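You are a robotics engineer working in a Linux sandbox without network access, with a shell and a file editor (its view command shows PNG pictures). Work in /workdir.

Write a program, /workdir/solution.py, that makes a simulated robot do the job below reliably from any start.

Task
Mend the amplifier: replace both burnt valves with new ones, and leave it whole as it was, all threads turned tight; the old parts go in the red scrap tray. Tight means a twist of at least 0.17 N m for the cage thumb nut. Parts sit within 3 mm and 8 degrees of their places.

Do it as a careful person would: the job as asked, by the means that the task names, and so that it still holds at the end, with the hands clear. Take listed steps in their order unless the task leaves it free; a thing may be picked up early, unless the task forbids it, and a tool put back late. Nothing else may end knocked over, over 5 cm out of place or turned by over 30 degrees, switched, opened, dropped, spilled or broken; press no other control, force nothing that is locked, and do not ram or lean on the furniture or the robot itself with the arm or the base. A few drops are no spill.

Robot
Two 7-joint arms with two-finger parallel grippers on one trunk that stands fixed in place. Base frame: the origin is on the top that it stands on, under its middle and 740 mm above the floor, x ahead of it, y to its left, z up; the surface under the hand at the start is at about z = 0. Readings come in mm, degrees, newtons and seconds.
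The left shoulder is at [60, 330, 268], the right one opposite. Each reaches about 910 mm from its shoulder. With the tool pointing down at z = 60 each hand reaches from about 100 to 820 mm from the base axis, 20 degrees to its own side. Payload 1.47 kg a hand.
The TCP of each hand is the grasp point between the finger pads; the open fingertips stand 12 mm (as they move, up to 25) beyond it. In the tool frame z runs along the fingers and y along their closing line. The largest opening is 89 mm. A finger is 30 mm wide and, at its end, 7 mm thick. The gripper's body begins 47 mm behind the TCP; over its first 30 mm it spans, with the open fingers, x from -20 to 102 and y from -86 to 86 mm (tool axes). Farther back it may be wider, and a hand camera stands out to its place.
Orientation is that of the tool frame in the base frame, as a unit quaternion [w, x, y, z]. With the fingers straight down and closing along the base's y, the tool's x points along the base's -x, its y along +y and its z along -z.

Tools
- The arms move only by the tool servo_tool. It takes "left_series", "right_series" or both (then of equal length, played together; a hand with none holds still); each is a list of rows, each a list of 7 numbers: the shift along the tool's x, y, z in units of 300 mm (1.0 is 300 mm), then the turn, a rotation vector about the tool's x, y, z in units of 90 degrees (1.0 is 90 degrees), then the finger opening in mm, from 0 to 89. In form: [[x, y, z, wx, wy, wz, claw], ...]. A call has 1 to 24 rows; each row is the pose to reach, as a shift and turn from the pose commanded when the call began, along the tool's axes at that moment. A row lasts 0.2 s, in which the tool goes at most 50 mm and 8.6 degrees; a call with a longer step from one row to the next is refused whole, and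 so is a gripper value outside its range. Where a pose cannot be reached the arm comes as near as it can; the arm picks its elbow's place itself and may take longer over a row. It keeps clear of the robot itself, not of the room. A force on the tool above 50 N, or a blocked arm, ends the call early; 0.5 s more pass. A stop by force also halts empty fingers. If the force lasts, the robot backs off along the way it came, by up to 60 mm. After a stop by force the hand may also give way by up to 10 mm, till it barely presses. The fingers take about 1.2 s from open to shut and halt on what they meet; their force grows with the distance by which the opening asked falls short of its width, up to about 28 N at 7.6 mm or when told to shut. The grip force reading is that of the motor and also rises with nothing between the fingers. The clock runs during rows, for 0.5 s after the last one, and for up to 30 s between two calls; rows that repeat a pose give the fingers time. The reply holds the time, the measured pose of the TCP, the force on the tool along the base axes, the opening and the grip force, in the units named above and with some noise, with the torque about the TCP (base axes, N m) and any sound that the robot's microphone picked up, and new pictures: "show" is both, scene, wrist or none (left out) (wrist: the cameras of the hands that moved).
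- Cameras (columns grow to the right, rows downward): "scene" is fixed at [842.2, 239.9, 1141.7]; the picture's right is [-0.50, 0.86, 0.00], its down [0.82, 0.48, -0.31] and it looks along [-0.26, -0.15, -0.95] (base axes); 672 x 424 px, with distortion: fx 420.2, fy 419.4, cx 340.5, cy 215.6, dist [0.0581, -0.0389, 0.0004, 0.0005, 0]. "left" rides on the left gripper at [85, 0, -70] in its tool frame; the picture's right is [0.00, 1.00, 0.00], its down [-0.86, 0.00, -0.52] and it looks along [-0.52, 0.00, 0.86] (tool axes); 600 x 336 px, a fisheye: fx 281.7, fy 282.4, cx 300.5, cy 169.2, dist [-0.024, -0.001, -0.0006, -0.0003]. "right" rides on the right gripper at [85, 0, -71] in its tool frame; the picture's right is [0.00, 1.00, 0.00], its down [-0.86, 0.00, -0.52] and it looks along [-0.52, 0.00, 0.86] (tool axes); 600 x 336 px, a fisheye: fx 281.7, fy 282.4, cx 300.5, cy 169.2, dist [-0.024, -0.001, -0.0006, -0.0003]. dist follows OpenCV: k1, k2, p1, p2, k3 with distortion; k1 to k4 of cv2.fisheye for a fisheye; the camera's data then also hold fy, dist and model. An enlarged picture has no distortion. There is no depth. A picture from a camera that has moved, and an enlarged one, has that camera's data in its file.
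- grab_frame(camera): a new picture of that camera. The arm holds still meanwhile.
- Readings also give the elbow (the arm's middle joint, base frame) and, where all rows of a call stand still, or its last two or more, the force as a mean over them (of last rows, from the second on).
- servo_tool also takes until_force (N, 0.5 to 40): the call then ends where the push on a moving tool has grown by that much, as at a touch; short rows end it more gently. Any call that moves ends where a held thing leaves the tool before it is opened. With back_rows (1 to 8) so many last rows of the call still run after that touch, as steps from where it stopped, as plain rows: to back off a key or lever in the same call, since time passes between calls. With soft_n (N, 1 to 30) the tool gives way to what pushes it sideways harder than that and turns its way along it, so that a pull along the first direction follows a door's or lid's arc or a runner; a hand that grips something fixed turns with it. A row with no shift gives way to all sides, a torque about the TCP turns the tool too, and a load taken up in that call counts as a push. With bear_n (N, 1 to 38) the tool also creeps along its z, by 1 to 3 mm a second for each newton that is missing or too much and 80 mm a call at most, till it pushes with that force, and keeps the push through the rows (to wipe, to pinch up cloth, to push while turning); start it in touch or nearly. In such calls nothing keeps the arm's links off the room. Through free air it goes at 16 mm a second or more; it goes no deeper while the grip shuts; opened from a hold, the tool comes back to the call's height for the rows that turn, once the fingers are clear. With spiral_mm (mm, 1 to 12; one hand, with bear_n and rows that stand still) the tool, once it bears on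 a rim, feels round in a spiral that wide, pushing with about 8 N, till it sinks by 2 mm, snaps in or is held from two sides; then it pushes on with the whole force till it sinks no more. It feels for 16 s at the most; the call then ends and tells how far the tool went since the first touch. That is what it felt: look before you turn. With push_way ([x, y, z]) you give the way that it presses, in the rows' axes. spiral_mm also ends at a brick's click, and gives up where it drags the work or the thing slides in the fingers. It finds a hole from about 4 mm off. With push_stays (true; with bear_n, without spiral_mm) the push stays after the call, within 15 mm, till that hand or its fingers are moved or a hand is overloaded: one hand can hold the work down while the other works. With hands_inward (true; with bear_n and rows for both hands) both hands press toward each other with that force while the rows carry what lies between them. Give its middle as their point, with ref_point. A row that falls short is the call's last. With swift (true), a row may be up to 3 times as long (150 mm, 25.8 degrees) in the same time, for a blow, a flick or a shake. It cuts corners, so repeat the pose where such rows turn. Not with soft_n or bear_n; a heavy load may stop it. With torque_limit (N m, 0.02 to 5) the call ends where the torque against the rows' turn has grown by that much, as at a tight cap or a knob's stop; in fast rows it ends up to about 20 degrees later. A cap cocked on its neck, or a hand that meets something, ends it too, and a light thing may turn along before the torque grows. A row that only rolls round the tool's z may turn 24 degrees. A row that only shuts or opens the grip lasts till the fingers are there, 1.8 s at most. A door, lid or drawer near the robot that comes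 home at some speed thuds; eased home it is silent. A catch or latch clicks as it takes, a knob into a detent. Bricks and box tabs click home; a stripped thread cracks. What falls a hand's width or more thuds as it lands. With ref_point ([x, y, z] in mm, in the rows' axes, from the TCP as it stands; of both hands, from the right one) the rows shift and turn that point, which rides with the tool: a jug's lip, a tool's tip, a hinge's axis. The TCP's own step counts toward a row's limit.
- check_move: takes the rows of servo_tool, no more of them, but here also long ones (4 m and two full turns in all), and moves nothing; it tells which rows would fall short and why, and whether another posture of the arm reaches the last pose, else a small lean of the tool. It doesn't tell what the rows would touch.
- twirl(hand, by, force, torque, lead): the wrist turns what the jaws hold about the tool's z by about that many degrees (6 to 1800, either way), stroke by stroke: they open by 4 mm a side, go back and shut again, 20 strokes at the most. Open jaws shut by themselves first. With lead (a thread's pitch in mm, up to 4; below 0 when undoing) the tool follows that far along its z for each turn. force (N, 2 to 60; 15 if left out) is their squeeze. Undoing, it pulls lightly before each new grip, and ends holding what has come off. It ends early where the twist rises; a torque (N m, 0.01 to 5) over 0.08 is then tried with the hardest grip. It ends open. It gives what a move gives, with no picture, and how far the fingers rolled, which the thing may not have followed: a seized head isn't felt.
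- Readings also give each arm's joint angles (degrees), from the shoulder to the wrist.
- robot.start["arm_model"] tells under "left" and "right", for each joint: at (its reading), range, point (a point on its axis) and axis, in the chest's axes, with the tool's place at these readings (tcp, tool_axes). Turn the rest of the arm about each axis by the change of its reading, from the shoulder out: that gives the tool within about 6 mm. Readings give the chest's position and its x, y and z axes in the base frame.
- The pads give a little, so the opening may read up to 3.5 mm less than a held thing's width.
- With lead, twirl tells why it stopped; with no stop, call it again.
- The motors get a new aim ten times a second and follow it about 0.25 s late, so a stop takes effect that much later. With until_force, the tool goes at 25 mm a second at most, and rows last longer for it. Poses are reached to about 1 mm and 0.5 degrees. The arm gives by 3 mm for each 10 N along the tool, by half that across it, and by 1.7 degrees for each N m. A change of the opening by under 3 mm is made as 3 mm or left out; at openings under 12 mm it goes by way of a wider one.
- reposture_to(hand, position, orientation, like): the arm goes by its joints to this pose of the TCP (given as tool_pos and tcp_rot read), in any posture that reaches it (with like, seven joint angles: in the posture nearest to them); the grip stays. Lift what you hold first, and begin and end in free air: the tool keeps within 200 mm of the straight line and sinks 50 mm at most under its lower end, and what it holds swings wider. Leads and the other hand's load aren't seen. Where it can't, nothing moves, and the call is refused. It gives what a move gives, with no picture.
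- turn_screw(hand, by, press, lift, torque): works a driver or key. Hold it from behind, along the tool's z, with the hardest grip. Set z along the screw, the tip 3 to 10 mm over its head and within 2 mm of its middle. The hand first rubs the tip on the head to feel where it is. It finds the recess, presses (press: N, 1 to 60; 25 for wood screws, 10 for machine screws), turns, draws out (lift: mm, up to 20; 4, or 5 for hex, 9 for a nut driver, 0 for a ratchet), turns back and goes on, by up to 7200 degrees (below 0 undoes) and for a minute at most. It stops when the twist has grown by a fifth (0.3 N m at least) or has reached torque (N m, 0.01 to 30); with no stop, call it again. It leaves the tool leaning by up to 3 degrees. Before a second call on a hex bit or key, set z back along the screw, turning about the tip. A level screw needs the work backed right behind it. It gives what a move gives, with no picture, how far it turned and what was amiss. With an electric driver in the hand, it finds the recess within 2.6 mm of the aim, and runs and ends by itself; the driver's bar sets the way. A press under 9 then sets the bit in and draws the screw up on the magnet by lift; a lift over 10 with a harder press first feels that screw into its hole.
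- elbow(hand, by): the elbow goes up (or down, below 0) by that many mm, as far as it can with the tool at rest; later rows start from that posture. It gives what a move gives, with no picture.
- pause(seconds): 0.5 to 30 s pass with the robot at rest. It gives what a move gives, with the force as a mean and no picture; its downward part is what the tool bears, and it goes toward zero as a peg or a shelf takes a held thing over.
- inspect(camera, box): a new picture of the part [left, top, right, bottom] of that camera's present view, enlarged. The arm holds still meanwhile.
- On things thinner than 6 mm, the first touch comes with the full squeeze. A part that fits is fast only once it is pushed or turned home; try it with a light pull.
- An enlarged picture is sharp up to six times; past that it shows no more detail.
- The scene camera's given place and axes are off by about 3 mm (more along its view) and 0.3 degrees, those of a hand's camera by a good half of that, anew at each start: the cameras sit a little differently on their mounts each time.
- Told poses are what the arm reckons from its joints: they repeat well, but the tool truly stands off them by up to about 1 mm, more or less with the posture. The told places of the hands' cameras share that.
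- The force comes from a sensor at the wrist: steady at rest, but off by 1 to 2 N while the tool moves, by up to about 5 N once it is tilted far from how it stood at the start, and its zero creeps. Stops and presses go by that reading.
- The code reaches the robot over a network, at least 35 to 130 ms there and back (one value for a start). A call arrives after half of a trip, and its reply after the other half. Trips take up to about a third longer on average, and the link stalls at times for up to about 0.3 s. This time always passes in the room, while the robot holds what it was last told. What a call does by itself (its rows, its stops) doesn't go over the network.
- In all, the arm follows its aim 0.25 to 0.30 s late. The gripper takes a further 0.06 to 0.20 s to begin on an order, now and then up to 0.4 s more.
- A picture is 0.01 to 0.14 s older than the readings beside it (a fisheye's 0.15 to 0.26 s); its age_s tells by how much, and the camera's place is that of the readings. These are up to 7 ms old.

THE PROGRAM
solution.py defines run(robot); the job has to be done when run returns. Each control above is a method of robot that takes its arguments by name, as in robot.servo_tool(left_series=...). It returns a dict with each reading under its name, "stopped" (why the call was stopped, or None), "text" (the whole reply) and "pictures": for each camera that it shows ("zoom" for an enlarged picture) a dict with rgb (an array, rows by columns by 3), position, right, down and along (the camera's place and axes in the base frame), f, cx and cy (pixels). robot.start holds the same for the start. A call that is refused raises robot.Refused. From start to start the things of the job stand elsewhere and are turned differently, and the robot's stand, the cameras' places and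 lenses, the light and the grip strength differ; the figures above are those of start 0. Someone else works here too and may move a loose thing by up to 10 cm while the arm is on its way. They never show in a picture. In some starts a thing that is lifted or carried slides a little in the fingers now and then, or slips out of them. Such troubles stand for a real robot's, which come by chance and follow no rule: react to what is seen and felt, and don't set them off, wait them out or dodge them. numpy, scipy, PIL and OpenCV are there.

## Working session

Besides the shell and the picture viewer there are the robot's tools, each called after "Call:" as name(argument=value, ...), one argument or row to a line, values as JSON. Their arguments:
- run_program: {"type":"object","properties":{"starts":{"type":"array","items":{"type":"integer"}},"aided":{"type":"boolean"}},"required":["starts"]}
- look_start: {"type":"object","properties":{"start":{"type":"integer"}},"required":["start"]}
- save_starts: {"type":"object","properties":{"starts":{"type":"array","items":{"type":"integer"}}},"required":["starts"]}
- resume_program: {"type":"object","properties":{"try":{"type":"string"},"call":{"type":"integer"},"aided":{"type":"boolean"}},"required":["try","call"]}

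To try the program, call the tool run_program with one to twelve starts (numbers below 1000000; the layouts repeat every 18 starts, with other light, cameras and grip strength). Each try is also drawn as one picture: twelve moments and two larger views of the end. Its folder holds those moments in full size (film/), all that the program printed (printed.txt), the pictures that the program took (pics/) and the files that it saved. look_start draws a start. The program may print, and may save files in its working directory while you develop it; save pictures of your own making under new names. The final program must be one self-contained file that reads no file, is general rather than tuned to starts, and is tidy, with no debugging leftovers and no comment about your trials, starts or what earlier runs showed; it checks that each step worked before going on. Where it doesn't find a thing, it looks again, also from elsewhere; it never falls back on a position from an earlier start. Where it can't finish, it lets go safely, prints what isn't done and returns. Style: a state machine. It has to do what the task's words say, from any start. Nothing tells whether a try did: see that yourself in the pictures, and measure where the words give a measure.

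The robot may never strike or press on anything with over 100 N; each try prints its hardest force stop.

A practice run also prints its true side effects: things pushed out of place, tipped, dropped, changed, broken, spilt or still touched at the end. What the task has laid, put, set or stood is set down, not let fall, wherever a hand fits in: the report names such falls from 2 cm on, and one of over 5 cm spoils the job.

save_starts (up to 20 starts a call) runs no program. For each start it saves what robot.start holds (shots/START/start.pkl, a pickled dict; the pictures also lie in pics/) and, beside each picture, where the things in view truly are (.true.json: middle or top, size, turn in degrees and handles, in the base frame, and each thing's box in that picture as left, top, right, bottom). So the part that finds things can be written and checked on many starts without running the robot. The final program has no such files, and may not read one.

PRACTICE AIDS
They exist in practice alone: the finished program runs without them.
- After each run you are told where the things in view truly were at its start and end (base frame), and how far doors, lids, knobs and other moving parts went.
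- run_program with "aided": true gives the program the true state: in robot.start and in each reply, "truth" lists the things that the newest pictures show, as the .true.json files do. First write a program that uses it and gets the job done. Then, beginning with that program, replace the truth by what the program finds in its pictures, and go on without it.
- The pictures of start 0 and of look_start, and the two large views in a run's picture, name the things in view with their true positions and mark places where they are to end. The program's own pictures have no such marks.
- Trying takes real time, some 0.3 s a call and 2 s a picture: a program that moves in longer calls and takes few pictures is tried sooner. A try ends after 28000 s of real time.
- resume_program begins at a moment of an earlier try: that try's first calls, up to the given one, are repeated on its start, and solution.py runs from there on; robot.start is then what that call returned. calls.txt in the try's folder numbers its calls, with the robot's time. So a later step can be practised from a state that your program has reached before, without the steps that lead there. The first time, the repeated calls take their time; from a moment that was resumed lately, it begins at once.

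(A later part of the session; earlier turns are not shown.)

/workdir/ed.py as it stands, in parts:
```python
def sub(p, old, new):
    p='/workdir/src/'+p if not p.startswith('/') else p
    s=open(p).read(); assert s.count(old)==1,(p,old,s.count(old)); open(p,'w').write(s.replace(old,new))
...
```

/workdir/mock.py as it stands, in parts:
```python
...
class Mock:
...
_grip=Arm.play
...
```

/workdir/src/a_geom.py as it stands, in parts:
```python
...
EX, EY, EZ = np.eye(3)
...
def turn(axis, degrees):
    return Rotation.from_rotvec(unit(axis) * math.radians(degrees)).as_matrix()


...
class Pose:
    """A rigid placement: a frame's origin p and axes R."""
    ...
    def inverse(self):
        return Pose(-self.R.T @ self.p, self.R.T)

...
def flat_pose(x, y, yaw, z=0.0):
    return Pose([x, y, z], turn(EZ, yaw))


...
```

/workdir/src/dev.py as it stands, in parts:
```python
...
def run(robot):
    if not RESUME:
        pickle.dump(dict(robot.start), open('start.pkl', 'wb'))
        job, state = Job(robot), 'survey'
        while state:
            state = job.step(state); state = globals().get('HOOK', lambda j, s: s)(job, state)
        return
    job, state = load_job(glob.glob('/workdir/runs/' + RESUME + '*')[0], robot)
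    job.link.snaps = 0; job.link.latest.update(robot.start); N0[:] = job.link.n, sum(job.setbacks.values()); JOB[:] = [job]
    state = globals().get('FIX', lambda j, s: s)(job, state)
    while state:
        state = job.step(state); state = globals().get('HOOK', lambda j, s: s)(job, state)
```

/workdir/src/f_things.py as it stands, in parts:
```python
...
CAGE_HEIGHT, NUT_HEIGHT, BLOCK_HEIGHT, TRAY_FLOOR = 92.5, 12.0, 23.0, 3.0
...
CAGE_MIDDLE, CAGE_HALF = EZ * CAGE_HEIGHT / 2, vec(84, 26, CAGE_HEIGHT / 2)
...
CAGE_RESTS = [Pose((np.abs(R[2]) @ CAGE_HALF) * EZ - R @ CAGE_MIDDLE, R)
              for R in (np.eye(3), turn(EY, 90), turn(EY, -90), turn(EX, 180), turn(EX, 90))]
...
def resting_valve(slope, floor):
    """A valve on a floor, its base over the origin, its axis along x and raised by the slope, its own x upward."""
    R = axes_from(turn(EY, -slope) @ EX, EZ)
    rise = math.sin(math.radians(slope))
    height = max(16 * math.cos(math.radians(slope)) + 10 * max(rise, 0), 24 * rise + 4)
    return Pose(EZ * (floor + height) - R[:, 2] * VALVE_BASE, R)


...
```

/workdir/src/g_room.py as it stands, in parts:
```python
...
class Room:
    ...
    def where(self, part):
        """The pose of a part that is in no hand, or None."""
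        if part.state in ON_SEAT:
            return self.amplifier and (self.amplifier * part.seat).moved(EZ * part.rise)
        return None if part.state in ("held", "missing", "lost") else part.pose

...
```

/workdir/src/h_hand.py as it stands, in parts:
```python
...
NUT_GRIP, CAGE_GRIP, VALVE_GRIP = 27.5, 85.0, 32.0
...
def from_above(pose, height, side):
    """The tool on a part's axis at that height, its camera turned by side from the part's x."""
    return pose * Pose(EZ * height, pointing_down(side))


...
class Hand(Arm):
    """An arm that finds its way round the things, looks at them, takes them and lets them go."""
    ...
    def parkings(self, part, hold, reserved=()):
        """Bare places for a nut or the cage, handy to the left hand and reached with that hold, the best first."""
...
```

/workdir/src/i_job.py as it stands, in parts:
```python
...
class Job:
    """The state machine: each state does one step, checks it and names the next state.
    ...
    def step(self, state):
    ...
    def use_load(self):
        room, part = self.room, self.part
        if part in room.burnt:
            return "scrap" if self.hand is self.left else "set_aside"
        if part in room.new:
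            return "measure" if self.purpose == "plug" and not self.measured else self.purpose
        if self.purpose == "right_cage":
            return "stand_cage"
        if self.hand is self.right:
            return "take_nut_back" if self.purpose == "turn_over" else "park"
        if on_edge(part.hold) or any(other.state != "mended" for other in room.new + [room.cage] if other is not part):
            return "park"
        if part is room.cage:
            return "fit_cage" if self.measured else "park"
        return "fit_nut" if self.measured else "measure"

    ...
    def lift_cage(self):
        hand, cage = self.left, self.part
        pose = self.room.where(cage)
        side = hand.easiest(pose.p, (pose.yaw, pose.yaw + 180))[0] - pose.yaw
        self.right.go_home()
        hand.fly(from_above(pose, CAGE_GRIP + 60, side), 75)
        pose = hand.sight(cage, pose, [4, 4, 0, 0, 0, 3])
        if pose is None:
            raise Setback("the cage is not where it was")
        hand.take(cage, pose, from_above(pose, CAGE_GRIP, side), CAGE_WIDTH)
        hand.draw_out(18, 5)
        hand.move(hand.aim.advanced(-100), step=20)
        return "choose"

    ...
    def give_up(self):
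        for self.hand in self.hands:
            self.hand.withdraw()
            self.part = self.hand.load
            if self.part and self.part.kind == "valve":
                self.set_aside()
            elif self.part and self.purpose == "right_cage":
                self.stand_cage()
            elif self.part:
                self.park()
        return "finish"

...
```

```bash
cd /workdir && cat > /tmp/ed1.py <<'E'
import sys; sys.path.insert(0,'/workdir')
from ed import *
sub('src/i_job.py','''        if self.purpose == "right_cage":
            return "stand_cage"
''','''        if part is room.cage and self.purpose == "right_cage":
            return "stand_cage"
''')
sub('src/i_job.py','''            elif self.part and self.purpose == "right_cage":''','''            elif self.part is self.room.cage and self.purpose == "right_cage":''')
sub('src/i_job.py','''        hand, cage = self.left, self.part
        pose = self.room.where(cage)
        side =''','''        hand, cage, self.purpose = self.left, self.part, None
        pose = self.room.where(cage)
        side =''')
E
cat ed.py; python3 /tmp/ed1.py; cat src/dev.py; cat src/e10.py src/e20.py; ls runs | tail -15; sed -n 70,90p runs/037_start174/calls.txt | cut -c1-220; cat runs/037_start174/printed.txt
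```

```text
def sub(p, old, new):
    p='/workdir/src/'+p if not p.startswith('/') else p
    s=open(p).read(); assert s.count(old)==1,(p,old,s.count(old)); open(p,'w').write(s.replace(old,new))
def between(p, a, b, new):
    p='/workdir/src/'+p if not p.startswith('/') else p
    s=open(p).read(); assert s.count(a)==1,(p,a,s.count(a)); i=s.index(a); j=s.index(b,i); open(p,'w').write(s[:i]+new+s[j:])


# ---- development only
import time, pickle, os, json, sys, glob, io, traceback
_call = Link.call
def note(*a):
    with open('trace.txt', 'a') as f: print(*a, file=f)
def _traced(self, control, **k):
    t = time.time()
    r = _call(self, control, **k)
    self.n = getattr(self, 'n', 0) + 1
    hs = [h for h in HANDS if h + '_series' in k or k.get('hand') == h]
    s = f"#{self.n} t={self.latest['time_s']:.1f} ({time.time()-t:.0f}r) {control[:5]}"
    for h in hs:
        L = self.latest
        s += f" {h[0]}[{len(k.get(h+'_series',[]))}] {L[h+'_tool_pos']} F{L[h+'_wrist_force']} T{L[h+'_wrist_torque']} op {L[h+'_opening']}/{L[h+'_grip_force']} j{[round(L[h+'_joint angles'][i]) for i in (0,1,2,6)]}".replace(', ', ',')
    s += ''.join(f' {a}={b}' for a, b in k.items() if a in ('until_force', 'bear_n', 'spiral_mm', 'torque_limit'))
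    ex = [l[:260] for l in r['text'].split('\n') if l and not l.startswith(('left_', 'right_', 'chest', 'time_s', 'left joints', 'right joints', 'truth'))]
    if control in ('inspect', 'grab_frame'):
        key = 'zoom' if control == 'inspect' else k['camera']
        s += ' ' + k['camera']; ex = []
        pickle.dump({'pic': r['pictures'][key], 'camera': k['camera'], 'error': {h: a.camera.error for h, a in JOB[0].scene.arms.items()},
                     'state': {a: b for a, b in self.latest.items() if a not in ('pictures', 'arm_model')}}, open(f'p{self.n:03d}.pkl', 'wb'))
    note(s, *[e.replace('the force on the tool changed by as much as was asked; the commanded pose now lies on the row\'s line, as far along as the tool got', 'FORCE') for e in ex])
    return r
Link.call = _traced
JOB = []
def P(p): return f"{p.p.round(1).tolist()} yaw {p.yaw:.1f} z{p.R[:,2].round(3).tolist()}".replace(', ', ',')
_fit = fit_outline
def fit_outline(views, outline, pose, slack, *a, **k):
    f = _fit(views, outline, pose, slack, *a, **k)
    who = sys._getframe(1).f_code.co_name
    if who not in ('fit_loose_valve', '<genexpr>'):
        note(f"     fit {who} {outline.__name__} sup {f.support:.2f} seen {f.seen:.2f} moved {(f.pose.p-pose.p).round(1).tolist()} {pose.gap(f.pose)[1]:.1f}deg -> {P(f.pose)}")
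    return f
def _logged(name, show):
    inner = globals()[name]
    def outer(*a, **k):
        r = inner(*a, **k); note('     ', name, show(r)); return r
    globals()[name] = outer
_logged('mount_error', lambda r: None if r is None else r.round(2))
_logged('stripe_turned', lambda r: f"{P(r[0])} clarity {r[1]:.2f}")
_logged('fit_loose_valve', lambda r: '0.00 None' if r is None else f"1.00 {P(r)}")
_logged('looks_burnt', str)
_likely = Room.likely_places
def _likely2(self, *a):
    r = _likely(self, *a); note('      likely', a[0], [p.p.round().astype(int).tolist() for p in r[:8]]); return r
Room.likely_places = _likely2
class _Pick(pickle.Pickler):
    def persistent_id(self, o): return 'robot' if o is JOB[0].link.robot else None
    def reducer_override(self, o):
        if isinstance(o, type) and o.__name__ in ('Job', 'Link', 'Room', 'Hand', 'Part', 'Pose', 'Camera', 'View', 'Kinematics'):
            return eval, (f"__import__('builtins').LIB['{o.__name__}']",)
        return NotImplemented
def load_job(path, robot):
    import builtins; builtins.LIB = globals()
    class U(pickle.Unpickler):
        def persistent_load(self, i): return robot
    return U(open(path, 'rb')).load()
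_step = Job.step
def _stepped(self, state):
    JOB[:] = [self]
    if state not in ('choose', 'use_load'):
        n = getattr(self.link, 'n', 0)
        for v in [self.scene.lens, self.left.camera.lens, self.right.camera.lens]: v.blurred = {}
        _Pick(open(f'ck_{n:03d}_{state}.pkl', 'wb')).dump((self, state))
        note(f'== {state} (call {n}) real {time.time()-T0:.0f}s', [p.state for p in self.room.parts])
        tr = [(t['name'][:9], t.get('centre'), t['yaw'], t.get('tilt')) for t in self.link.latest.get('truth', []) if t['name'] in ('new valve', 'cage thumb nut', 'valve cage', 'burnt valve', 'valve block')]
        if tr: note('     truth', str(tr).replace('.0', '').replace(', ', ','))
    if state in STOP_AT and getattr(self.link, 'n', 0) > N0[0]: print('stopping at', state); return None
    k = sum(self.setbacks.values())
    nxt = _step(self, state)
    if sum(self.setbacks.values()) > k:
        note('!! SETBACK', state)
        if sum(self.setbacks.values()) - N0[1] >= MAX_SETBACKS: return None
    return nxt
Job.step = _stepped
T0 = time.time(); STOP_AT = (); RESUME = None; MAX_SETBACKS = 1; N0 = [0, 0]
_run = run
def run(robot):
    if not RESUME:
        pickle.dump(dict(robot.start), open('start.pkl', 'wb'))
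        job, state = Job(robot), 'survey'
        while state:
            state = job.step(state); state = globals().get('HOOK', lambda j, s: s)(job, state)
        return
    job, state = load_job(glob.glob('/workdir/runs/' + RESUME + '*')[0], robot)
    job.link.snaps = 0; job.link.latest.update(robot.start); N0[:] = job.link.n, sum(job.setbacks.values()); JOB[:] = [job]
    state = globals().get('FIX', lambda j, s: s)(job, state)
    while state:
        state = job.step(state); state = globals().get('HOOK', lambda j, s: s)(job, state)
MAX_SETBACKS = 7
RESUME='029_start118/ck_399_search_near'; MAX_SETBACKS=4
def FIX(job,state):
    for h in job.hands: h.home_joints=h.chain.solve(h.home,ELBOW_UP,upright=True)
    job.setbacks.clear(); N0[1]=0
    return state
036_start169
036_start170
036_start171
037_start172
037_start173
037_start174
037_start175
037_start176
037_start177
037_start178
037_start179
037_start180
037_start181
037_start182
037_start183
70 188.5 s servo_tool
71 189.7 s servo_tool
72 192.2 s servo_tool
73 195.3 s servo_tool
74 195.4 s inspect
75 196.3 s servo_tool
76 199.5 s servo_tool
77 201.1 s servo_tool
78 202.6 s servo_tool
79 204.2 s servo_tool
80 204.2 s inspect
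81 209.6 s servo_tool
82 211.0 s servo_tool
83 212.0 s servo_tool
84 215.9 s servo_tool
85 217.3 s reposture_to
86 219.4 s servo_tool
87 219.4 s inspect
88 221.5 s servo_tool
89 223.9 s servo_tool
90 224.0 s inspect
park: the cage has slipped out of the left hand
search_table: the cage is not found
lift_part: the left fingers shut to 38 mm on the cage
search_table: the cage is not found
search_table: the cage is not found
search_table: the cage is not found
search_table: the cage is not found
search_table: the cage is not found
Not done: thumb nut (loose), thumb nut (loose), cage (missing)Traceback (most recent call last):
  File "/tmp/ed1.py", line 3, in <module>
    sub('src/i_job.py','''        if self.purpose == "right_cage":
    ~~~^^^^^^^^^^^^^^^^^^^^^^^^^^^^^^^^^^^^^^^^^^^^^^^^^^^^^^^^^^^
                return "stand_cage"
                ^^^^^^^^^^^^^^^^^^^
    ''','''        if part is room.cage and self.purpose == "right_cage":
    ^^^^^^^^^^^^^^^^^^^^^^^^^^^^^^^^^^^^^^^^^^^^^^^^^^^^^^^^^^^^^^^^^^^^^
                return "stand_cage"
                ^^^^^^^^^^^^^^^^^^^
    ''')
    ^^^^
  File "/workdir/ed.py", line 3, in sub
    s=open(p).read(); assert s.count(old)==1,(p,old,s.count(old)); open(p,'w').write(s.replace(old,new))
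      ~~~~^^^
FileNotFoundError: [Errno 2] No such file or directory: '/workdir/src/src/i_job.py'
```

```bash
cd /workdir && cat src/h_hand.py | sed -n 1,420p
```

```text
# ---------------------------------------------------------------- a hand that knows the room

NUT_GRIP, CAGE_GRIP, VALVE_GRIP = 27.5, 85.0, 32.0
STRIPE_SIDES = (55, -55, 70, -70, 90, -90, 120, -120)
LOW_FLIGHT, ROLL, WIDE_GAPE, NARROW_GAPE = 110.0, 21.0, 46.0, 39.0
TIGHT, TIGHT_ENOUGH = 0.25, 0.215
ELBOW_UP = (0, -20, 0, 90, 0, 100, 0)
Entry = collections.namedtuple("Entry", "on_rim gone_in force spacing")
ENTRIES = {"valve": Entry(14, 10.8, 7, 1.5), "nut": Entry(11, 8.5, 6, 1.2), "cage": Entry(13, 7, 3, 1.8)}
PROBES = np.array(ring(0, 1, 0) + ring(-1, 6, 0) + ring(0, 1, 0) + ring(-2, 9, 0))


def from_above(pose, height, side):
    """The tool on a part's axis at that height, its camera turned by side from the part's x."""
    return pose * Pose(EZ * height, pointing_down(side))


def by_the_edge(pose, reach):
    """The tool over a nut, with the pads reaching only so far past its middle along its x."""
    return from_above(pose.moved(pose.R[:, 0] * (reach - PAD_HALF)), NUT_GRIP, 180)


def nut_grips(nut):
    """Ways to take a loose nut from above: (cost, tool pose). By a wall the pads are set off and the tool leans."""
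    footing, grips = nut * NUT_ON_RIM.inverse() if on_edge(nut) else nut, []
    for side, offset, lean in itertools.product(range(0, 360, 15), (0, 8, -8, 11, -11, 14, -14), (0, 8, -8, 16, -16)):
        tips = level(side) * offset + EZ * (NUT_GRIP - fingertip(NUT_WIDTH) + PAD_HALF * math.radians(abs(lean)))
        askew = abs(wrap(side, 180)) if on_edge(nut) else 0
        grips.append(((offset / 5) ** 2 + (lean / 6) ** 2 + askew / 15,
                      footing * Pose(tips, pointing_down(side, lean)).advanced(-fingertip(NUT_WIDTH))))
    return grips


def can_rest(tool, width):
    """Whether a tool with that pose over a place on the table points down or level and keeps off the table."""
    return tool.R[2, 2] < 0.1 and tool(gripper_points(width + 14))[:, 2].min() > 8


def leans(pose):
    return angle_between(pose.R[:, 2], EZ) > 4


def rolled_for(hold):
    """The turn about a held valve's axis that brings the hand to the side of its x."""
    return flat_pose(0, 0, -heading(hold.R.T @ vec(0.3, 0, -1)))


class Hand(Arm):
    """An arm that finds its way round the things, looks at them, takes them and lets them go."""

    def __init__(self, link, side, room):
        super().__init__(link, side)
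        self.room, self.other, self.calibrations = room, None, 0
        self.home = Pose((420, 380 if side == "left" else -380, 360), pointing_down(0))
        self.home_joints = self.chain.solve(self.home, ELBOW_UP, upright=True)

    # ---- finding ways

    def outward(self, point):
        return heading(point - self.chain.shoulder)

    def span(self, point):
        return norm((point - self.chain.shoulder)[:2])

    def easiest(self, point, sides):
        """The camera's headings, those first that leave the wrist most room."""
        return sorted(sides, key=lambda side: abs(wrap(side - self.outward(point))))

    def skin(self, claw):
        if self.load:
            return np.vstack([gripper_points(self.load.width), self.load.points(self.load.hold)])
        return gripper_points(claw)

    def load_boxes(self):
        return [self.load.box(self.pose * self.load.hold)] if self.load else []

    def obstacles(self):
        """What the forearm, and what the upper arm, could run into."""
        room = self.room
        return room.boxes_above(LOW_FLIGHT - 5), [leaflet_ridge(room.leaflet)] if room.leaflet else []

    def reaches(self, *poses):
        """Whether the tool gets from its home through these poses with the wrist off its stop."""
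        start, joints, obstacles = self.home, self.home_joints, self.obstacles()
        for pose in poses:
            course = self.course(pose, start, joints, obstacles)
            if course is None or abs(course[1][6]) > self.chain.high[6] - 12:
                return False
            start, joints = pose, course[1]
        return True

    def is_clear(self, poses, skin):
        """Whether a way keeps off the things, the other arm and whatever else lies on the table."""
        poses = [a.toward(b, share) for a, b in zip(poses, poses[1:]) for share in (0, 0.33, 0.67)] + poses[-1:]
        world = np.array([pose(skin) for pose in poses])
        other = self.other.shape() + self.other.load_boxes()
        gaps = np.minimum(self.room.clearance(poses, skin), distance_to(other, world).min(1))
        heights = world[..., 2].min(1)
        gap, height = 22.0, LOW_FLIGHT
        for end in (0, -1):
            away = np.linalg.norm((world - world[end])[..., :2], axis=-1).max(1)
            gap = np.minimum(gap, gaps[end] - 2 + 0.2 * away)
            height = np.minimum(height, heights[end] - 10 + np.maximum(0, away - 60))
        return bool(np.all((gaps >= gap) & (heights >= height)))

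    def way_to(self, goal, skin):
        """The poses on a clear way to the goal, straight or over the things; or None."""
        obstacles = self.obstacles()
        for height in (0, 150, 200, 250, 300, 370):
            raised = [pose.moved(EZ * (height - pose.p[2])) for pose in (self.aim, goal) if pose.p[2] < height - 10]
            if height and not raised:
                continue
            poses, joints = [self.aim], self.joints
            for station in raised + [goal]:
                course = self.course(station, poses[-1], joints, obstacles)
                if course is None:
                    break
                poses, joints = poses + course[0] + course[0][-1:], course[1]
            else:
                if self.is_clear(poses, skin):
                    return poses
        return None

    # ---- moving

    def try_flight(self, goal, claw=None):
        """Goes to the goal through free air, slowly where it sinks low. Tells whether there was a way."""
        claw = self.claw if claw is None or self.load else claw
        if max(self.aim.gap(goal)) < 0.5 and claw == self.claw:
            return True
        skin = self.skin(max(claw, self.claw))
        poses = self.way_to(goal, skin)
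        if poses is None:
            return False
        rows = []
        for a, b in zip(poses, poses[1:] + poses[-1:]):
            sinks = b.p[2] < a.p[2] - 5 and b(skin)[:, 2].min() < LOW_FLIGHT - 10
            rows += self.line(a, b, claw, 16 if sinks else 50, 25)
        ending = self.upright_joints(goal)
        leg = 5 if ending is not None and self.arm_room(ending, self.obstacles())[1] < 45 else 24
        for first in range(0, len(rows), leg):
            self.check_free(self.play(rows[first:first + leg], swift=True))
            self.raise_elbow()
        if max(self.pose.gap(goal)) > 3:
            self.aim = self.pose
            self.move(goal, rest=1)
        return max(self.pose.gap(goal)) < 4

    def fly(self, goal, claw=None):
        if not (self.try_flight(goal, claw) or self.try_flight(self.home, claw) and self.try_flight(goal, claw)):
            raise Setback(f"the {self.side} hand finds no way to {goal.p.round()}")

    def upright_joints(self, pose):
        return self.chain.solve(pose, np.r_[ELBOW_UP[:3], self.joints[3:]], upright=True)

    def raise_elbow(self):
        """Brings an elbow that has swung aside back on top, if the tool has room to sway meanwhile."""
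        joints = self.joints
        if self.chain.swivel(joints) < 12 and abs(joints[2]) < 60:
            return
        upright = self.upright_joints(self.aim)
        if upright is None or abs(upright[6]) > self.chain.high[6] - 4:
            return
        sway = [self.chain.forward(between)[0] for between in np.linspace(joints, upright, 9)]
        if self.is_clear(sway, self.skin(self.claw)):
            self.check_free(self.reposture(upright))

    def go_home(self):
        if max(self.aim.gap(self.home)) > 3:
            self.fly(self.home, 89)

    def check_free(self, stopped):
        """Makes sure that a move has met nothing."""
        self.check_load()
        if not stopped and norm(self.force) > 15:
            self.go(self.pose)
            stopped = "it presses on something"
        if stopped:
            raise Setback(f"the {self.side} hand was stopped: {stopped}")

    def move(self, *poses, **options):
        """A straight move that is to meet nothing."""
        self.check_free(self.go(*poses, **options))

    def feel(self, goal, force, step=5.0):
        """A slow straight move. Tells whether it met something."""
        stopped = self.go(goal, step=step, until_force=force)
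        self.check_load()
        return bool(stopped)

    def push_down(self, limit, lowest, idle_twist=None):
        """Pushes down in short steps to a snap, that force or that height, trimming out the arm's sideways give.

        Given the twist that the wrist reads in free air, it also turns the way that a key leads the load."""
        line, snaps = self.pose, self.link.snaps
        for _ in range(14):
            here, force = self.pose, self.force
            if self.link.snaps > snaps or force[2] > limit or here.p[2] < lowest:
                break
            if idle_twist is not None:
                line = Pose(line.p, turn(EZ, np.clip(30 * (self.torque[2] - idle_twist), -2, 2)) @ line.R)
            trim = (line.p - here.p + 0.15 * force) * (1, 1, 0)
            if self.go(Pose(self.aim.p + trim - 3.5 * EZ, line.R @ here.R.T @ self.aim.R), rest=1):
                break
        self.go(Pose((*line.p[:2], self.pose.p[2]), line.R), step=5)
        self.check_load()

    def line_up(self, goal):
        """Goes to the goal exactly."""
        self.move(goal, step=25)
        self.settle(goal)

    def wind_up(self, direction):
        """Rolls the wrist to the end from which it can turn furthest that way, and returns how far that is."""
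        back, forth = self.roll_room()
        self.play(self.rolls(self.aim, (back + 6) if direction > 0 else (forth - 6), self.claw))
        return direction * (forth - back - 12)

    def wrench(self):
        """Rolls on slowly while the wrist has room. Tells whether the nut bears a tight twist, or thrice halts one."""
        halts = 0
        for _ in range(6):
            start, twist, room = self.aim, -self.torque[2], self.roll_room()[1] - 8
            if twist >= TIGHT_ENOUGH or halts == 3 or room < 15:
                break
            growth = float(np.clip(TIGHT - twist, 0.12, 0.32))
            stopped = self.play(self.rolls(start, min(room, 70), self.claw, twist=5), torque_limit=growth)
            halts += bool(stopped) and twist + growth >= TIGHT_ENOUGH and start.gap(self.aim)[1] < 10
        return halts == 3 or -self.torque[2] >= TIGHT_ENOUGH

    def draw_back(self, distance):
        """Backs off along the tool's axis, or straight up where that way is barred."""
        back = self.aim.advanced(-distance)
        if not self.course(back, self.aim, self.joints) or self.feel(back, 20 if self.load else 6, 10):
            self.feel(self.aim.moved(EZ * distance), 20, 10)

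    def withdraw(self):
        """Draws back from whatever the fingers are close to."""
        self.grip(self.claw if self.load else max(self.claw, min(89, self.opening + 8)), rest=1)
        near = self.room.amplifier and self.room.clearance([self.aim], self.skin(self.claw))[0] < 25
        if near or norm(self.aim.p - self.other.aim.p) < 200:
            self.draw_back(60)
        self.check_load()

    # ---- looking

    def try_look(self, point, radius, distance, side=None, slant=18.0):
        """A close-up of the point from about that side, with the tool leaning outward if it is far; or None."""
        outward = self.outward(point)
        side = outward if side is None else side
        for further, swing, lean in itertools.product((0, 70), (0, 35, -35, 70, -70), (0, 15, 30)):
            axes = turn(level(outward - 90), lean) @ pointing_down(side + swing)
            goal = self.camera.vantage(point, axes, distance + further, slant)
            if self.room.clearance([goal], self.skin(89))[0] > 12 and self.try_flight(goal, 89):
                view = self.camera.close_up(point, radius)
                view.screens += self.load_boxes() + self.other.load_boxes()
                return view
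        return None

    def look(self, point, radius, distance, side=None, slant=18.0):
        view = self.try_look(point, radius, distance, side, slant)
        if view is None:
            raise Setback(f"the {self.side} camera gets no view of {point.round()}")
        return view

    def look_round(self, point, radius, distance, swings=(70, -70)):
        """Close-ups from those of several sides that the hand gets to."""
        views = [self.try_look(point, radius, distance, self.outward(point) + swing, 16) for swing in swings]
        return [view for view in views if view]

    def calibrate(self, outline, pose, height, radius, distance):
        """Finds how far the camera sits off its told place, and returns the views that this took."""
        point, side = pose(EZ * height), self.outward(pose.p) + (0, 40, -40)[self.calibrations % 3]
        self.calibrations += 1
        views = [self.look(point, radius, distance, side + swing, slant)
                 for swing, slant in ((-90, 32), (90, 32), (90, 6))]
        error = mount_error(views, outline, pose, height)
        if error is None:
            raise Setback(f"the {self.side} camera's views do not agree")
        self.camera.error = error
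        return [view.placed(view.pose.moved(view.tool.R @ error)) for view in views]

    def sight(self, part, pose, slack):
        """The part's pose as the camera sees it from here, or None if it is not about there."""
        outline, middle, radius = LOOKS[part.kind]
        view = self.camera.close_up(pose(EZ * middle), radius + 4)
        screens = self.room.boxes(part) if part.kind == "valve" else ()
        fit = fit_outline([view], outline, pose, slack, screens)
        return fit.pose if fit.support > 0.45 else None

    def has_in_view(self, part):
        rim = part.pose(ring(9, 8, LOOKS[part.kind][1]))
        return not hidden_by(self.room.boxes(part), (self.pose * self.camera.mount).p, rim).any()

    def see_loose(self, part, near, swings=(70, -70)):
        """The pose of a part that lies about at that place of a floor, from close views; or None."""
        room = self.room
        outline, middle, radius = LOOKS[part.kind]
        views = self.look_round(near(EZ * max(middle, 18)), radius + 47, 230, swings)
        if not views:
            return None
        floor, screens = near.p[2], room.boxes(part)
        if part.kind == "nut":
            return fit_loose_nut(views, near, screens)
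        if part.kind == "cage":
            return self.see_loose_cage(views, near(EZ * 40))
        base = Plan(views, near.p, 40, 2.0, room.part_boxes(part)).locate(base_pattern(floor), [0])[0][1].p + EZ * floor
        pose = fit_loose_valve(views, base, screens)
        if pose is None and norm(base - near.p) > 10:
            pose = fit_loose_valve(views, near.p, screens)
        if pose is None or looks_burnt(views, pose) != (part in room.burnt):
            return None
        if abs(pose.R[2, 2]) > 0.15:
            return pose
        return flat_pose(*pose(EZ * VALVE_BASE)[:2], heading(pose.R[:, 2])) * resting_valve(-2, floor)

    def see_loose_cage(self, views, middle):
        """The cage's pose from these views and from slanting ones across its corners; or None."""
        cage, reds = self.room.cage, self.room.red_boxes()
        screens = self.room.boxes(cage)
        pose, merit = fit_cage_shape(views, middle, screens, reds)
        if merit < 0.4:
            return None
        middle, corner = pose(CAGE_MIDDLE), heading(pose.R[:, np.abs(pose.R[2]).argmin()]) + 45
        sides = sorted(wrap(corner + quarter - self.outward(middle)) for quarter in range(0, 360, 90))
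        slanting = [self.try_look(middle, 130, 300, self.outward(middle) + side, 36) for side in sides]
        views = views + [view for view in slanting if view]
        return fit_loose_cage(views, fit_cage_shape(views, middle, screens, reds)[0], cage.pose, screens)

    def see_seated(self, part, seat):
        """The pose of a part that sits on that seat or a little above it, from close views; or None."""
        outline, middle, radius = LOOKS[part.kind]
        views, raised = self.look_round(seat(EZ * (middle + 5)), radius + 15, 200), seat.moved(EZ * 5)
        if not views:
            return None
        if part.kind != "valve":
            fit = fit_outline(views, outline, raised, [2, 2, 7, 0, 0, 0])
            return fit.pose if fit.support > 0.45 else None
        screens, merits = self.room.boxes_above(seat.p[2] + 15, part), {}
        for way, lean in [(0, 0)] + [(way, 10) for way in range(0, 360, 45)]:
            guess = raised * Pose(-EZ * VALVE_TOP, turn(level(way), lean)).advanced(VALVE_TOP)
            fit = fit_outline(views, outline, guess, [2.5, 2.5, 7, 4, 4, 0], screens)
            merits[fit.support - lean / 100] = fit.pose
        return merits[max(merits)] if max(merits) > 0.45 else None

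    def circle(self, pose, screens, slack):
        """Looks at a valve from over its top at three rolls; returns its pose, x toward its stripe, or None."""
        back, forth = self.roll_room()
        way, views = math.copysign(120, back + forth), []
        for roll in ((back + forth) / 2 - way, way, way):
            rows = self.rolls(self.aim, roll, self.claw)
            self.play(rows + rows[-1:] * 2)
            views.append(self.camera.close_up(pose.p, 52))
        fit = fit_outline(views, valve_outline, pose, slack, screens)
        pose, clarity = stripe_turned(views, fit.pose, screens)
        return pose if fit.support > 0.4 and clarity > 0.12 else None

    def see_load(self):
        """Measures how the load sits between the fingers, which keep it in their middle plane."""
        part = self.load
        outline, middle, radius = LOOKS[part.kind]
        pivot = part.hold(EZ * middle) * (1, 0, 1)
        axes = axes_from(part.hold.R[:, 2] * (1, 0, 1), part.hold.R[:, 0] * (1, part.kind != "cage", 1))
        held = Pose(pivot, axes).advanced(-middle)
        view = self.camera.close_up(self.pose(pivot), radius)
        view.screens = self.finger_boxes()
        merits = {}
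        for shift, tilt in ((2, 3), (6, 12), (12, 25)):
            if max(merits, default=0) < 0.58:
                fit = fit_outline([view], outline, view.tool * held, [shift, 1.5, shift, 0, tilt, 0],
                                  frame=view.tool * Pose(pivot, np.eye(3)))
                merits[fit.support - norm(fit.pose(EZ * middle) - view.tool(pivot)) / 150] = fit.pose
        self.check_load()
        if max(merits) < 0.42:
            raise Setback(f"the {part.name} is not seen as it should sit in the {self.side} hand")
        part.hold = view.tool.inverse() * merits[max(merits)]

    def check_cage(self):
        """Looks whether the cage is in the hand; held by a wall, it does not show in the opening."""
        cage = self.load
        middle = (self.pose * cage.hold)(CAGE_MIDDLE)
        view = self.camera.close_up(middle, 100)
        view.screens = self.finger_boxes()
        uv, seen = view.sees(middle + 0.7 * (cage.points(self.pose * cage.hold) - middle))
        if np.sum(tint_of(sample(view.colours(3.0, middle), uv[seen]), "red") > 0.3) < 0.4 * seen.sum():
            cage.state, self.load = "missing", None
            raise Setback(f"the cage is not in the {self.side} hand")

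    # ---- choosing grips and places

    def top_grip(self, valve, pose):
        """A grip on a valve's top, and the socket that the hand can plug it into with that grip, if there is one."""
        room, skin = self.room, gripper_points(GLASS_WIDTH + 12)
        sockets = sorted(room.free_seats(valve), key=lambda socket: -self.span((room.amplifier * socket).p))
        for lean, side, socket in itertools.product((0, 14), STRIPE_SIDES, sockets):
            grip = Pose(EZ * VALVE_GRIP, pointing_down(side, lean))
            seated = room.amplifier * socket * grip
            if (room.clearance([seated, pose * grip], skin, valve).min() > 3
                    and self.reaches(seated.moved(EZ * 125), seated) and self.reaches(pose * grip)):
                return pose * grip, socket
        for side in self.easiest(pose.p, pose.yaw + np.arange(0, 360, 30)):
            tool = from_above(pose, VALVE_GRIP, side - pose.yaw)
            if room.clearance([tool], skin, valve)[0] > 3 and self.reaches(tool):
                return tool, None
        raise Setback(f"the {self.side} hand has no grip on the {valve.name}")

    def upright_grip(self, part):
        """The handiest clear grip from above on a loose nut or cage: (tool, gape), or None."""
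        room, pose, is_cage = self.room, part.pose, part.kind == "cage"
        grips = [(0.0, from_above(pose, CAGE_GRIP, side)) for side in (0, 180)] if is_cage else nut_grips(pose)
        ways, ranks = [(tool.moved(EZ * 7), tool.advanced(-50)) for _, tool in grips], []
        for extra, spare in ((0.0, 20), (2.0, 9)):
            gape = (CAGE_WIDTH if is_cage else NUT_WIDTH) + spare
            gaps = np.min([room.clearance(tools, gripper_points(gape), part) for tools in zip(*ways)], 0)
            ranks += [(cost + extra + abs(wrap(tool.yaw - self.outward(pose.p))) / 90, k, gape)
                      for k, ((cost, tool), gap) in enumerate(zip(grips, gaps)) if gap > 4]
        for _, k, gape in sorted(ranks)[:100]:
            tool = grips[k][1]
            onward = [(room.amplifier * part.seat * pose.inverse() * tool).moved(EZ * 115)] if is_cage else []
            if self.reaches(tool) and self.reaches(*onward):
```

```bash
cd /workdir && sed -i "s#'src/i_job.py'#'i_job.py'#" /tmp/ed1.py && python3 /tmp/ed1.py && sed -n 420,620p src/h_hand.py; cat t55.py t51.py | head -70
```

```text
            if self.reaches(tool) and self.reaches(*onward):
                return tool, gape
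        return None

    def righting_grip(self, pose, rests):
        """A clear grip on the cage in that pose, with which it can be set down in one of these ways; or None."""
        room, ranks = self.room, []
        for (cost, grip, width), rest in itertools.product(cage_grips(), rests):
            tool, resting = pose * grip, rest * grip
            if tool.R[2, 2] < -0.4 and can_rest(resting, width):
                ranks.append((cost + sum(angle_between(at.R[:, 2], -EZ) / 40 for at in (tool, resting)) ** 2
                              + abs(wrap(tool.yaw - self.outward(tool.p))) / 120, len(ranks), tool, width))
        for _, _, tool, width in sorted(ranks):
            way = [tool.advanced(-back) for back in (60, 30, 0)]
            if room.clearance(way, gripper_points(width + 20), room.cage).min() > 3 and self.reaches(way[0], tool):
                return tool, width
        return None

    def lying_grip(self, valve, pose, uses, gape):
        """The best grip of one of these uses on a valve that lies or leans: (tool, width, gape), or None."""
        grips = [grip for grip in valve_grips(pose) if grip[1] in uses]
        if not grips or self.span(pose.p) > 780:
            return None
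        gaps = np.min([self.room.clearance([grip[2].advanced(-back) for grip in grips], gripper_points(gape), valve)
                       for back in (0, 12, 50)], 0)
        ranks = sorted((grip[0] - min(gap, 4) / 2, k) for k, (grip, gap) in enumerate(zip(grips, gaps))
                       if gap >= 1.5 + min(valve.misses, 2))
        for _, k in ranks[:60]:
            if self.reaches(grips[k][2].advanced(-60), grips[k][2]):
                return (*grips[k][2:], gape)
        return None

    def rolling_stroke(self, valve, uses):
        """How shut fingertips on top of a valve roll it toward where it can be taken so: (tool, way), or None."""
        pose, room, skin = valve.pose, self.room, gripper_points(12)
        if abs(pose.R[2, 2]) > 0.15 or self.span(pose.p) > 780:
            return None
        for distance, sign in itertools.product((15, 30, 45), (1, -1)):
            way = sign * unit(np.cross(EZ, pose.R[:, 2]))
            track = np.array([pose(EZ * z) + way * gone for z in (-30, -10, 10, 35) for gone in (10, distance)])
            if (distance_to(room.boxes(valve), track).min() < 13
                    or not self.lying_grip(valve, pose.moved(way * distance), uses, WIDE_GAPE)):
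                continue
            sides = self.easiest(pose.p, (heading(way), heading(-way)))
            for side, lean, (along, radius) in itertools.product(sides, (0, 10), ((11, 14.4), (VALVE_BASE, 16))):
                touch = pose(EZ * along) + EZ * radius - way * ROLL / 2
                tool = Pose(touch, pointing_down(side, lean)).advanced(-fingertip(12))
                ends = [tool, tool.moved(way * 2 * ROLL)]
                if room.clearance(ends, skin, valve).min() > 5 and self.reaches(tool.moved(EZ * 40), *ends):
                    return tool, way
        return None

    def toppling_hold(self):
        """The table's place in the tool's frame at which to let go of a nut that is held on edge.

        Held by its rim it hangs aslant and falls flat; held by its faces it can only be stood on its rim again."""
        nut = self.load
        skin = np.vstack([self.skin(self.claw), gripper_points(nut.width + 14)])
        places = [Pose(nut.hold(EZ * NUT_HEIGHT / 2), axes_from(nut.hold.R[:, 0], EX) @ turn(EY, slant))
                  for slant in ((42, -42) if nut.width > 20 else (0,))]
        depths = [place.inverse()(skin)[:, 2].min() for place in places]
        return places[np.argmax(depths)].advanced(max(depths) - 2)

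    def parkings(self, part, hold, reserved=()):
        """Bare places for a nut or the cage, handy to the left hand and reached with that hold, the best first."""
        room, options, left = self.room, [], self if self.side == "left" else self.other
        (length, _), (width, _), _ = EXTENTS[part.kind]
        cells = room.floor_cells[::2, ::2].reshape(-1, 3)
        floor_room = room.floor_room(reserved)
        cells = cells[floor_room(cells) > width + 10]
        costs = [norm(cell - room.amplifier.p) / 100 + max(0, 280 - norm(cell - room.block.p)) / 30
                 + max(0, self.span(cell) - 600, 3 * (left.span(cell) - 640)) / 30 for cell in cells]
        for yaw in range(0, 360, 15):
            spine = np.outer(np.linspace(-1, 1, 7) * (length - 0.6 * width), level(yaw))
            spares = floor_room(cells[:, None] + spine).min(1) - width
            side = yaw + hold.inverse().yaw
            options += [(cost - min(spare, 40) / 8 + abs(wrap(side - self.outward(cell))) / 120, *cell[:2], yaw)
                        for cell, cost, spare in zip(cells, costs, spares) if spare > 10]
        skin = gripper_points(2 * width + 24)
        for _, x, y, yaw in sorted(options):
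            tool = flat_pose(x, y, yaw) * hold.inverse()
            if (room.clearance([tool.moved(EZ * 15), tool.moved(EZ * 60)], skin).min() > 14
                    and self.reaches(tool.moved(EZ * 90), tool)):
                yield flat_pose(x, y, yaw)

    # ---- taking and letting go

    def check_load(self):
        part = self.load
        if part and self.opening < part.width - 6:
            part.state, part.pose, self.load = "missing", self.pose * part.hold, None
            raise Setback(f"the {part.name} has slipped out of the {self.side} hand")

    def close_on(self, part, tool, width, leeway=3.5):
        """Comes in along the tool's axis and shuts on the part."""
        depth, gape = (tool.p - self.aim.p) @ tool.R[:, 2], self.claw
        self.line_up(tool.advanced(-depth))
        before = self.aim
        if self.feel(before.advanced(depth), 5):
            short = (tool.p - self.pose.p) @ tool.R[:, 2]
            if short > 2.5:
                self.go(before)
                raise Setback(f"the {self.side} fingers met something {short:.0f} mm short of the {part.name}")
        self.settle(tool)
        found = self.grip(max(12, width - 14) if width > 20 else 0)
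        if abs(found - width) > leeway:
            self.grip(gape)
            self.go(before)
            raise Setback(f"the {self.side} fingers shut to {found:.0f} mm on the {part.name}")

    def carry(self, part, pose):
        """Notes that the part between the fingers, which has that pose, now goes with the hand."""
        if part.state == "loose":
            self.room.vacate(part, pose)
        part.state, part.rise, part.width, part.hold = "held", 0.0, self.opening, self.pose.inverse() * pose
        self.load, part.rolls = part, 0

    def take(self, part, pose, tool, width, leeway=3.5):
        self.close_on(part, tool, width, leeway)
        self.carry(part, pose)

    def take_over(self, part, pose, tool, width):
        """Takes the other hand's load; that hand opens and draws back."""
        giver = self.other
        self.take(part, pose, tool, width)
        giver.load = None
        giver.grip(giver.opening + 23)
        giver.move(giver.aim.advanced(-65), step=25)
        self.check_load()

    def draw_out(self, distance, step):
        """Lifts the load slowly out of its seat, and leaves it there if it does not come."""
        start = self.aim
        stopped = self.go(start.moved(EZ * distance), step=step)
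        self.check_load()
        if stopped or self.force[2] < -7:
            name = self.load.name
            self.feel(start, 8)
            self.let_go("missing", 60, 12)
            raise Setback(f"the {name} does not come out")

    def let_go(self, state, back, gape=14):
        """Opens and draws back along the tool's axis."""
        part, self.load = self.load, None
        part.state, part.pose = state, self.pose * part.hold
        self.grip(part.width + gape)
        self.draw_back(back)

    def set_down(self, tool, state):
        """Lowers the load until it rests, with the tool about there, and lets go."""
        self.fly(tool.moved(EZ * 30))
        self.move(tool.moved(EZ * 16), step=8)
        touched = self.feel(tool.moved(-EZ * 12), 2.5)
        if not touched or self.pose.p[2] > tool.p[2] + 12:
            self.move(tool.moved(EZ * 30))
            raise Setback(f"the {self.load.name} does not come to rest where it should")
        self.let_go(state, 45)

    def lay_down(self, options, floor, state, suits=lambda x, y, yaw: True):
        """Lays the held valve on a floor, at the best suitable (cost, x, y, heading of its top) within reach."""
        valve, room = self.load, self.room
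        rolled, skin = rolled_for(valve.hold), gripper_points(valve.width + 14)
        slopes = (28, 36, 45) if abs(valve.hold.R[2, 2]) > 0.8 else (-2, 15, 28)
        options = sorted((cost + slope / 10, x, y, yaw, slope) for cost, x, y, yaw in options for slope in slopes)
        for _, x, y, yaw, slope in options[:3000]:
            tool = flat_pose(x, y, yaw) * resting_valve(slope, floor) * rolled * valve.hold.inverse()
            way = [tool.moved(EZ * 3), tool.moved(EZ * 30), *(tool.advanced(-back) for back in (15, 30, 45))]
            if (room.clearance(way, skin).min() > 4 and room.clearance(way, skin[skin[:, 2] < -60]).min() > 12
                    and self.reaches(tool.moved(EZ * 100), tool, tool.advanced(-45)) and suits(x, y, yaw)
                    and self.try_flight(tool.moved(EZ * 30))):
                self.set_down(tool, state)
                valve.pose = flat_pose(x, y, yaw) * resting_valve(-2, floor)
                return
        raise Setback(f"there is no place to lay the {valve.name}")

    def lower_onto(self, seat):
        """Lowers the load onto its seat, and close round about while it stays on the rim. Tells whether it went in.

        A load that meets the rim early has slid down between the fingers."""
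        part, entry = self.load, ENTRIES[self.load.kind]
        for offset in PROBES * entry.spacing:
            self.line_up((seat * part.hold.inverse()).moved(offset + EZ * (entry.on_rim + 5)))
            self.feel(self.aim.moved(-EZ * (entry.on_rim + 9)), entry.force, 2.5)
            height = self.height_over(seat)
            if height < entry.gone_in:
                return True
            part.hold = part.hold.advanced(min(0, entry.on_rim - height))
        return False

    def height_over(self, seat):
        return (self.pose * self.load.hold).p[2] - seat.p[2]


from t51 import *
run='037_start174'; G=greys(run); A=flat_pose(529,140,82); L=flat_pose(274,150,84); T=flat_pose(565,472,55)
scr=amplifier_boxes(A)+leaflet_boxes(L); reds=tray_boxes(T)+leaflet_boxes(L)[:1]
ims=[]
for ns,cam in (((104,106),'left'),((96,99),'right')):
    V=[cv(run,n) for n in ns]
    for v in V: v.grey=G[cam]
    for near in (vec(368,-128,40),vec(410,-150,40)):
        t=time.time(); p,m=fit_cage_shape(V,near,scr,reds); t=time.time()-t
        f=fit_outline(V,cage_edges,p,[4,4,4,4,4,4],scr,frame=p*Pose(CAGE_MIDDLE,np.eye(3)))
        print(ns,round(m,2),p(CAGE_MIDDLE).round(1),p.R[2].round(2),round(p.yaw),f'{t:.1f}s','| edges',round(f.support,2),f.pose(CAGE_MIDDLE).round(1),f.pose.R[2].round(3),round(f.pose.yaw,1))
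    ims+=[cv2.resize(draw(v,cage_edges,f.pose),(330,330)) for v in V]
grid('v/b7.png',ims,4)
from lab import *
from PIL import Image
def cv(run,n):
    calls=[int(l.split()[0]) for l in open(f'runs/{run}/calls.txt') if 'inspect' in l or 'grab' in l]; b=sorted(glob.glob(f'runs/{run}/pics/*.png'),key=lambda f:int(os.path.basename(f).split('_')[0]))[3:][calls.index(n)][:-4]; j=json.load(open(b+'.json')); j['rgb']=np.asarray(Image.open(b+'.png').convert('RGB')); return View(j)
if __name__=='__main__':
  A=flat_pose(651.2,166,92)
  ims=[]
  for n in (94,123,144):
    v=cv('036_start161',n)
    f=fit_outline([v],amplifier_outline(False),A,[2,2,0,0,0,1],[],fine=0.8)
    print(n,v.pose.p,round(f.support,2),f.pose.p.round(1),round(f.pose.yaw,1))
    ims.append(draw(v,amplifier_outline(False),f.pose))
  ims=[cv2.resize(i,(440,440)) for i in ims]
  ims+=[cv2.resize(cv('036_start164',n).rgb[:,:,::-1],(440,440)) for n in (283,312,314)]
  grid('v/a2.png',ims,3)
def greys(run):
    out={}
    for c in ('left','right','scene'):
        j=json.load(open(f'runs/{run}/pics/000_{c}.json')); j['rgb']=np.asarray(Image.open(f'runs/{run}/pics/000_{c}.png').convert('RGB')); out[c]=View(j).table_grey()
    return out
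def aim_at(V,z):
    return np.mean([v.pose.p+v.pose.R[:,2]*(z-v.pose.p[2])/v.pose.R[2,2] for v in V],0)
def meet(V):
    M=[np.eye(3)-np.outer(v.pose.R[:,2],v.pose.R[:,2]) for v in V]
    return np.linalg.solve(sum(M),sum(m@v.pose.p for m,v in zip(M,V)))
def meet(V,d=230):
    return np.mean([v.pose.p+d*(math.sin(math.radians(16))*unit(v.pose.R[:,2]*(1,1,0))-math.cos(math.radians(16))*EZ) for v in V],0)
def view2(run,n):
    v=view(run,n); d=rec(run,n); e=d.get('error',{}).get(d['camera'])
    return v if e is None or v.tool is None else v.placed(v.pose.moved(v.tool.R@e))
```

```bash
cd /workdir && cat > m9.py <<'E'
"""Mock of the cage's righting from tipped poses."""
import mock
from mock import *
Hand.check_cage=lambda self: None
def play(self,steps,**k):
    if steps and steps[-1][1]<11.5 and not self.link.robot.width[self.side] and getattr(self,'_w',0)!=CAGE_WALL: self.link.robot.width[self.side]=24.8
    return mock._grip(self,steps,**k)
Hand.play=play
def trial(n,k,dyaw,where=None):
    np.random.seed(n); robot=Mock(n); mock.JOB=job=Job(robot); room=job.room
    job.step('survey'); job.measured=True
    for p in room.burnt: p.state,p.pose='scrapped',room.tray*resting_valve(-2,TRAY_FLOOR)
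    for p,s in zip(room.new,[b.seat for b in room.burnt]): p.state,p.seat='mended',s
    cage=room.cage; cage.state='missing'
    for p in room.nuts: p.state='lost'
    hold=from_above(flat_pose(0,0,0),CAGE_GRIP,0).inverse()
    place=where or next(job.left.parkings(cage,hold))
    cage.state,cage.pose='loose',place*flat_pose(0,0,dyaw)*(CAGE_RESTS+[Pose(EZ*26-turn(EX,-90)@CAGE_MIDDLE,turn(EX,-90))])[k]
    state='choose'; seq=[]; t0=time.time()
    while state and state not in('finish',):
        t1=time.time()
        if state not in('choose',): seq.append(state)
        s=state; state=job.step(state)
        if s=='right_cage': seq[-1]+=f'({job.hand.side[0]},{cage.width:.0f})'
        if s=='stand_cage': seq[-1]+=str(cage.pose.R[2].round(1).tolist())
        if time.time()-t1>8: seq[-1]+=f'<{time.time()-t1:.0f}s>'
        if job.setbacks: break
    print(n,k,dyaw,place.p[:2].round(),'OK' if not job.setbacks else 'FAIL',f'cpu {time.time()-t0:.0f}s',' '.join(x for x in seq if x not in('use_load','fetch_part','find_again')),robot.worst[:2],flush=True)
if __name__=='__main__':
    for a in sys.argv[1:]:
        n,k,d=map(int,a.split(',')); trial(n,k,d,flat_pose(368,-128,171) if n==12 and d==0 else None)
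E
export OMP_NUM_THREADS=1; (timeout 200 python3 m9.py 12,4,0 12,1,0 12,3,0 > m_a.txt 2>&1 &) ; timeout 200 python3 m9.py 12,5,0 3,4,0 7,5,0 > m_b.txt 2>&1; sleep 3; cat m_a.txt m_b.txt
```

```text
12 4 0 [ 368. -128.] OK cpu 2s right_cage(r,2) stand_cage[1.0, -0.0, 0.0] right_cage(l,52) stand_cage[-0.0, 0.0, 1.0] lift_part fit_cage check_seat []
right_cage: the cage lies where no hand can take it
Traceback (most recent call last):
  File "/workdir/m9.py", line 31, in <module>
    n,k,d=map(int,a.split(',')); trial(n,k,d,flat_pose(368,-128,171) if n==12 and d==0 else None)
                                 ~~~~~^^^^^^^^^^^^^^^^^^^^^^^^^^^^^^^^^^^^^^^^^^^^^^^^^^^^^^^^^^^
  File "/workdir/m9.py", line 24, in trial
    if s=='right_cage': seq[-1]+=f'({job.hand.side[0]},{cage.width:.0f})'
                                                       ^^^^^^^^^^^^^^^^
TypeError: unsupported format string passed to NoneType.__format__
```

```bash
cd /workdir && sed -i 's/{cage.width:.0f}/{cage.width or 0:.0f}/' m9.py; export OMP_NUM_THREADS=1; timeout 250 python3 m9.py 12,1,0 12,2,0 12,3,0 1,4,0 1,5,0 9,4,0 9,5,0 > m_a.txt 2>&1 & timeout 250 python3 m9.py 12,5,0 3,4,0 3,5,0 7,4,0 7,5,0 15,4,0 15,5,0 > m_b.txt 2>&1; wait; cat m_a.txt m_b.txt
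```

```text
12 1 0 [ 368. -128.] OK cpu 1s right_cage(l,52) stand_cage[-0.0, 0.0, 1.0] lift_part fit_cage check_seat []
stand_cage: the left hand finds no way to [420. 380. 360.]
12 2 0 [ 368. -128.] FAIL cpu 2s right_cage(l,52) stand_cage[0.0, 0.0, 1.0] []
stand_cage: the left hand finds no way to [420. 380. 360.]
12 3 0 [ 368. -128.] FAIL cpu 2s right_cage(l,52) stand_cage[-1.0, -0.0, 0.0] []
right_cage: the cage lies where no hand can take it
1 4 0 [506. 234.] FAIL cpu 0s right_cage(r,0) []
right_cage: the cage lies where no hand can take it
1 5 0 [506. 234.] FAIL cpu 0s right_cage(r,0) []
right_cage: the cage lies where no hand can take it
9 4 0 [ 362. -186.] FAIL cpu 171s right_cage(l,2) stand_cage[1.0, 0.0, 0.0]<11s> right_cage(l,52) stand_cage[1.0, 0.0, 0.0]<16s> right_cage(l,52) stand_cage[1.0, 0.0, 0.0]<16s> right_cage(l,52) stand_cage[1.0, 0.0, 0.0]<16s> right_cage(l,52) stand_cage[1.0, 0.0, 0.0]<15s> right_cage(l,52) stand_cage[1.0, 0.0, 0.0]<15s> right_cage(l,52) stand_cage[1.0, 0.0, 0.0]<15s> right_cage(l,52) stand_cage[1.0, 0.0, 0.0]<16s> right_cage(l,52) stand_cage[1.0, 0.0, 0.0]<16s> right_cage(l,52) stand_cage[1.0, 0.0, 0.0]<16s> right_cage(l,52) stand_cage[1.0, 0.0, 0.0]<17s> right_cage(r,52) []
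right_cage: the cage lies where no hand can take it
12 5 0 [ 368. -128.] FAIL cpu 0s right_cage(r,0) []
3 4 0 [614. 174.] OK cpu 3s right_cage(l,2) stand_cage[-1.0, 0.0, 0.0] right_cage(l,52) stand_cage[0.0, -0.0, 1.0] lift_part fit_cage check_seat [(12, 'left', array([606., 279., 300.]))]
right_cage: the cage lies where no hand can take it
3 5 0 [614. 174.] FAIL cpu 0s right_cage(r,0) []
right_cage: the cage lies where no hand can take it
7 4 0 [410. -42.] FAIL cpu 0s right_cage(r,0) []
right_cage: the cage lies where no hand can take it
7 5 0 [410. -42.] FAIL cpu 0s right_cage(r,0) []
right_cage: the cage lies where no hand can take it
15 4 0 [482.  90.] FAIL cpu 0s right_cage(r,0) []
15 5 0 [482.  90.] OK cpu 2s right_cage(l,2) stand_cage[1.0, -0.0, 0.0] right_cage(l,52) stand_cage[0.0, -0.0, 1.0] lift_part fit_cage check_seat []
```

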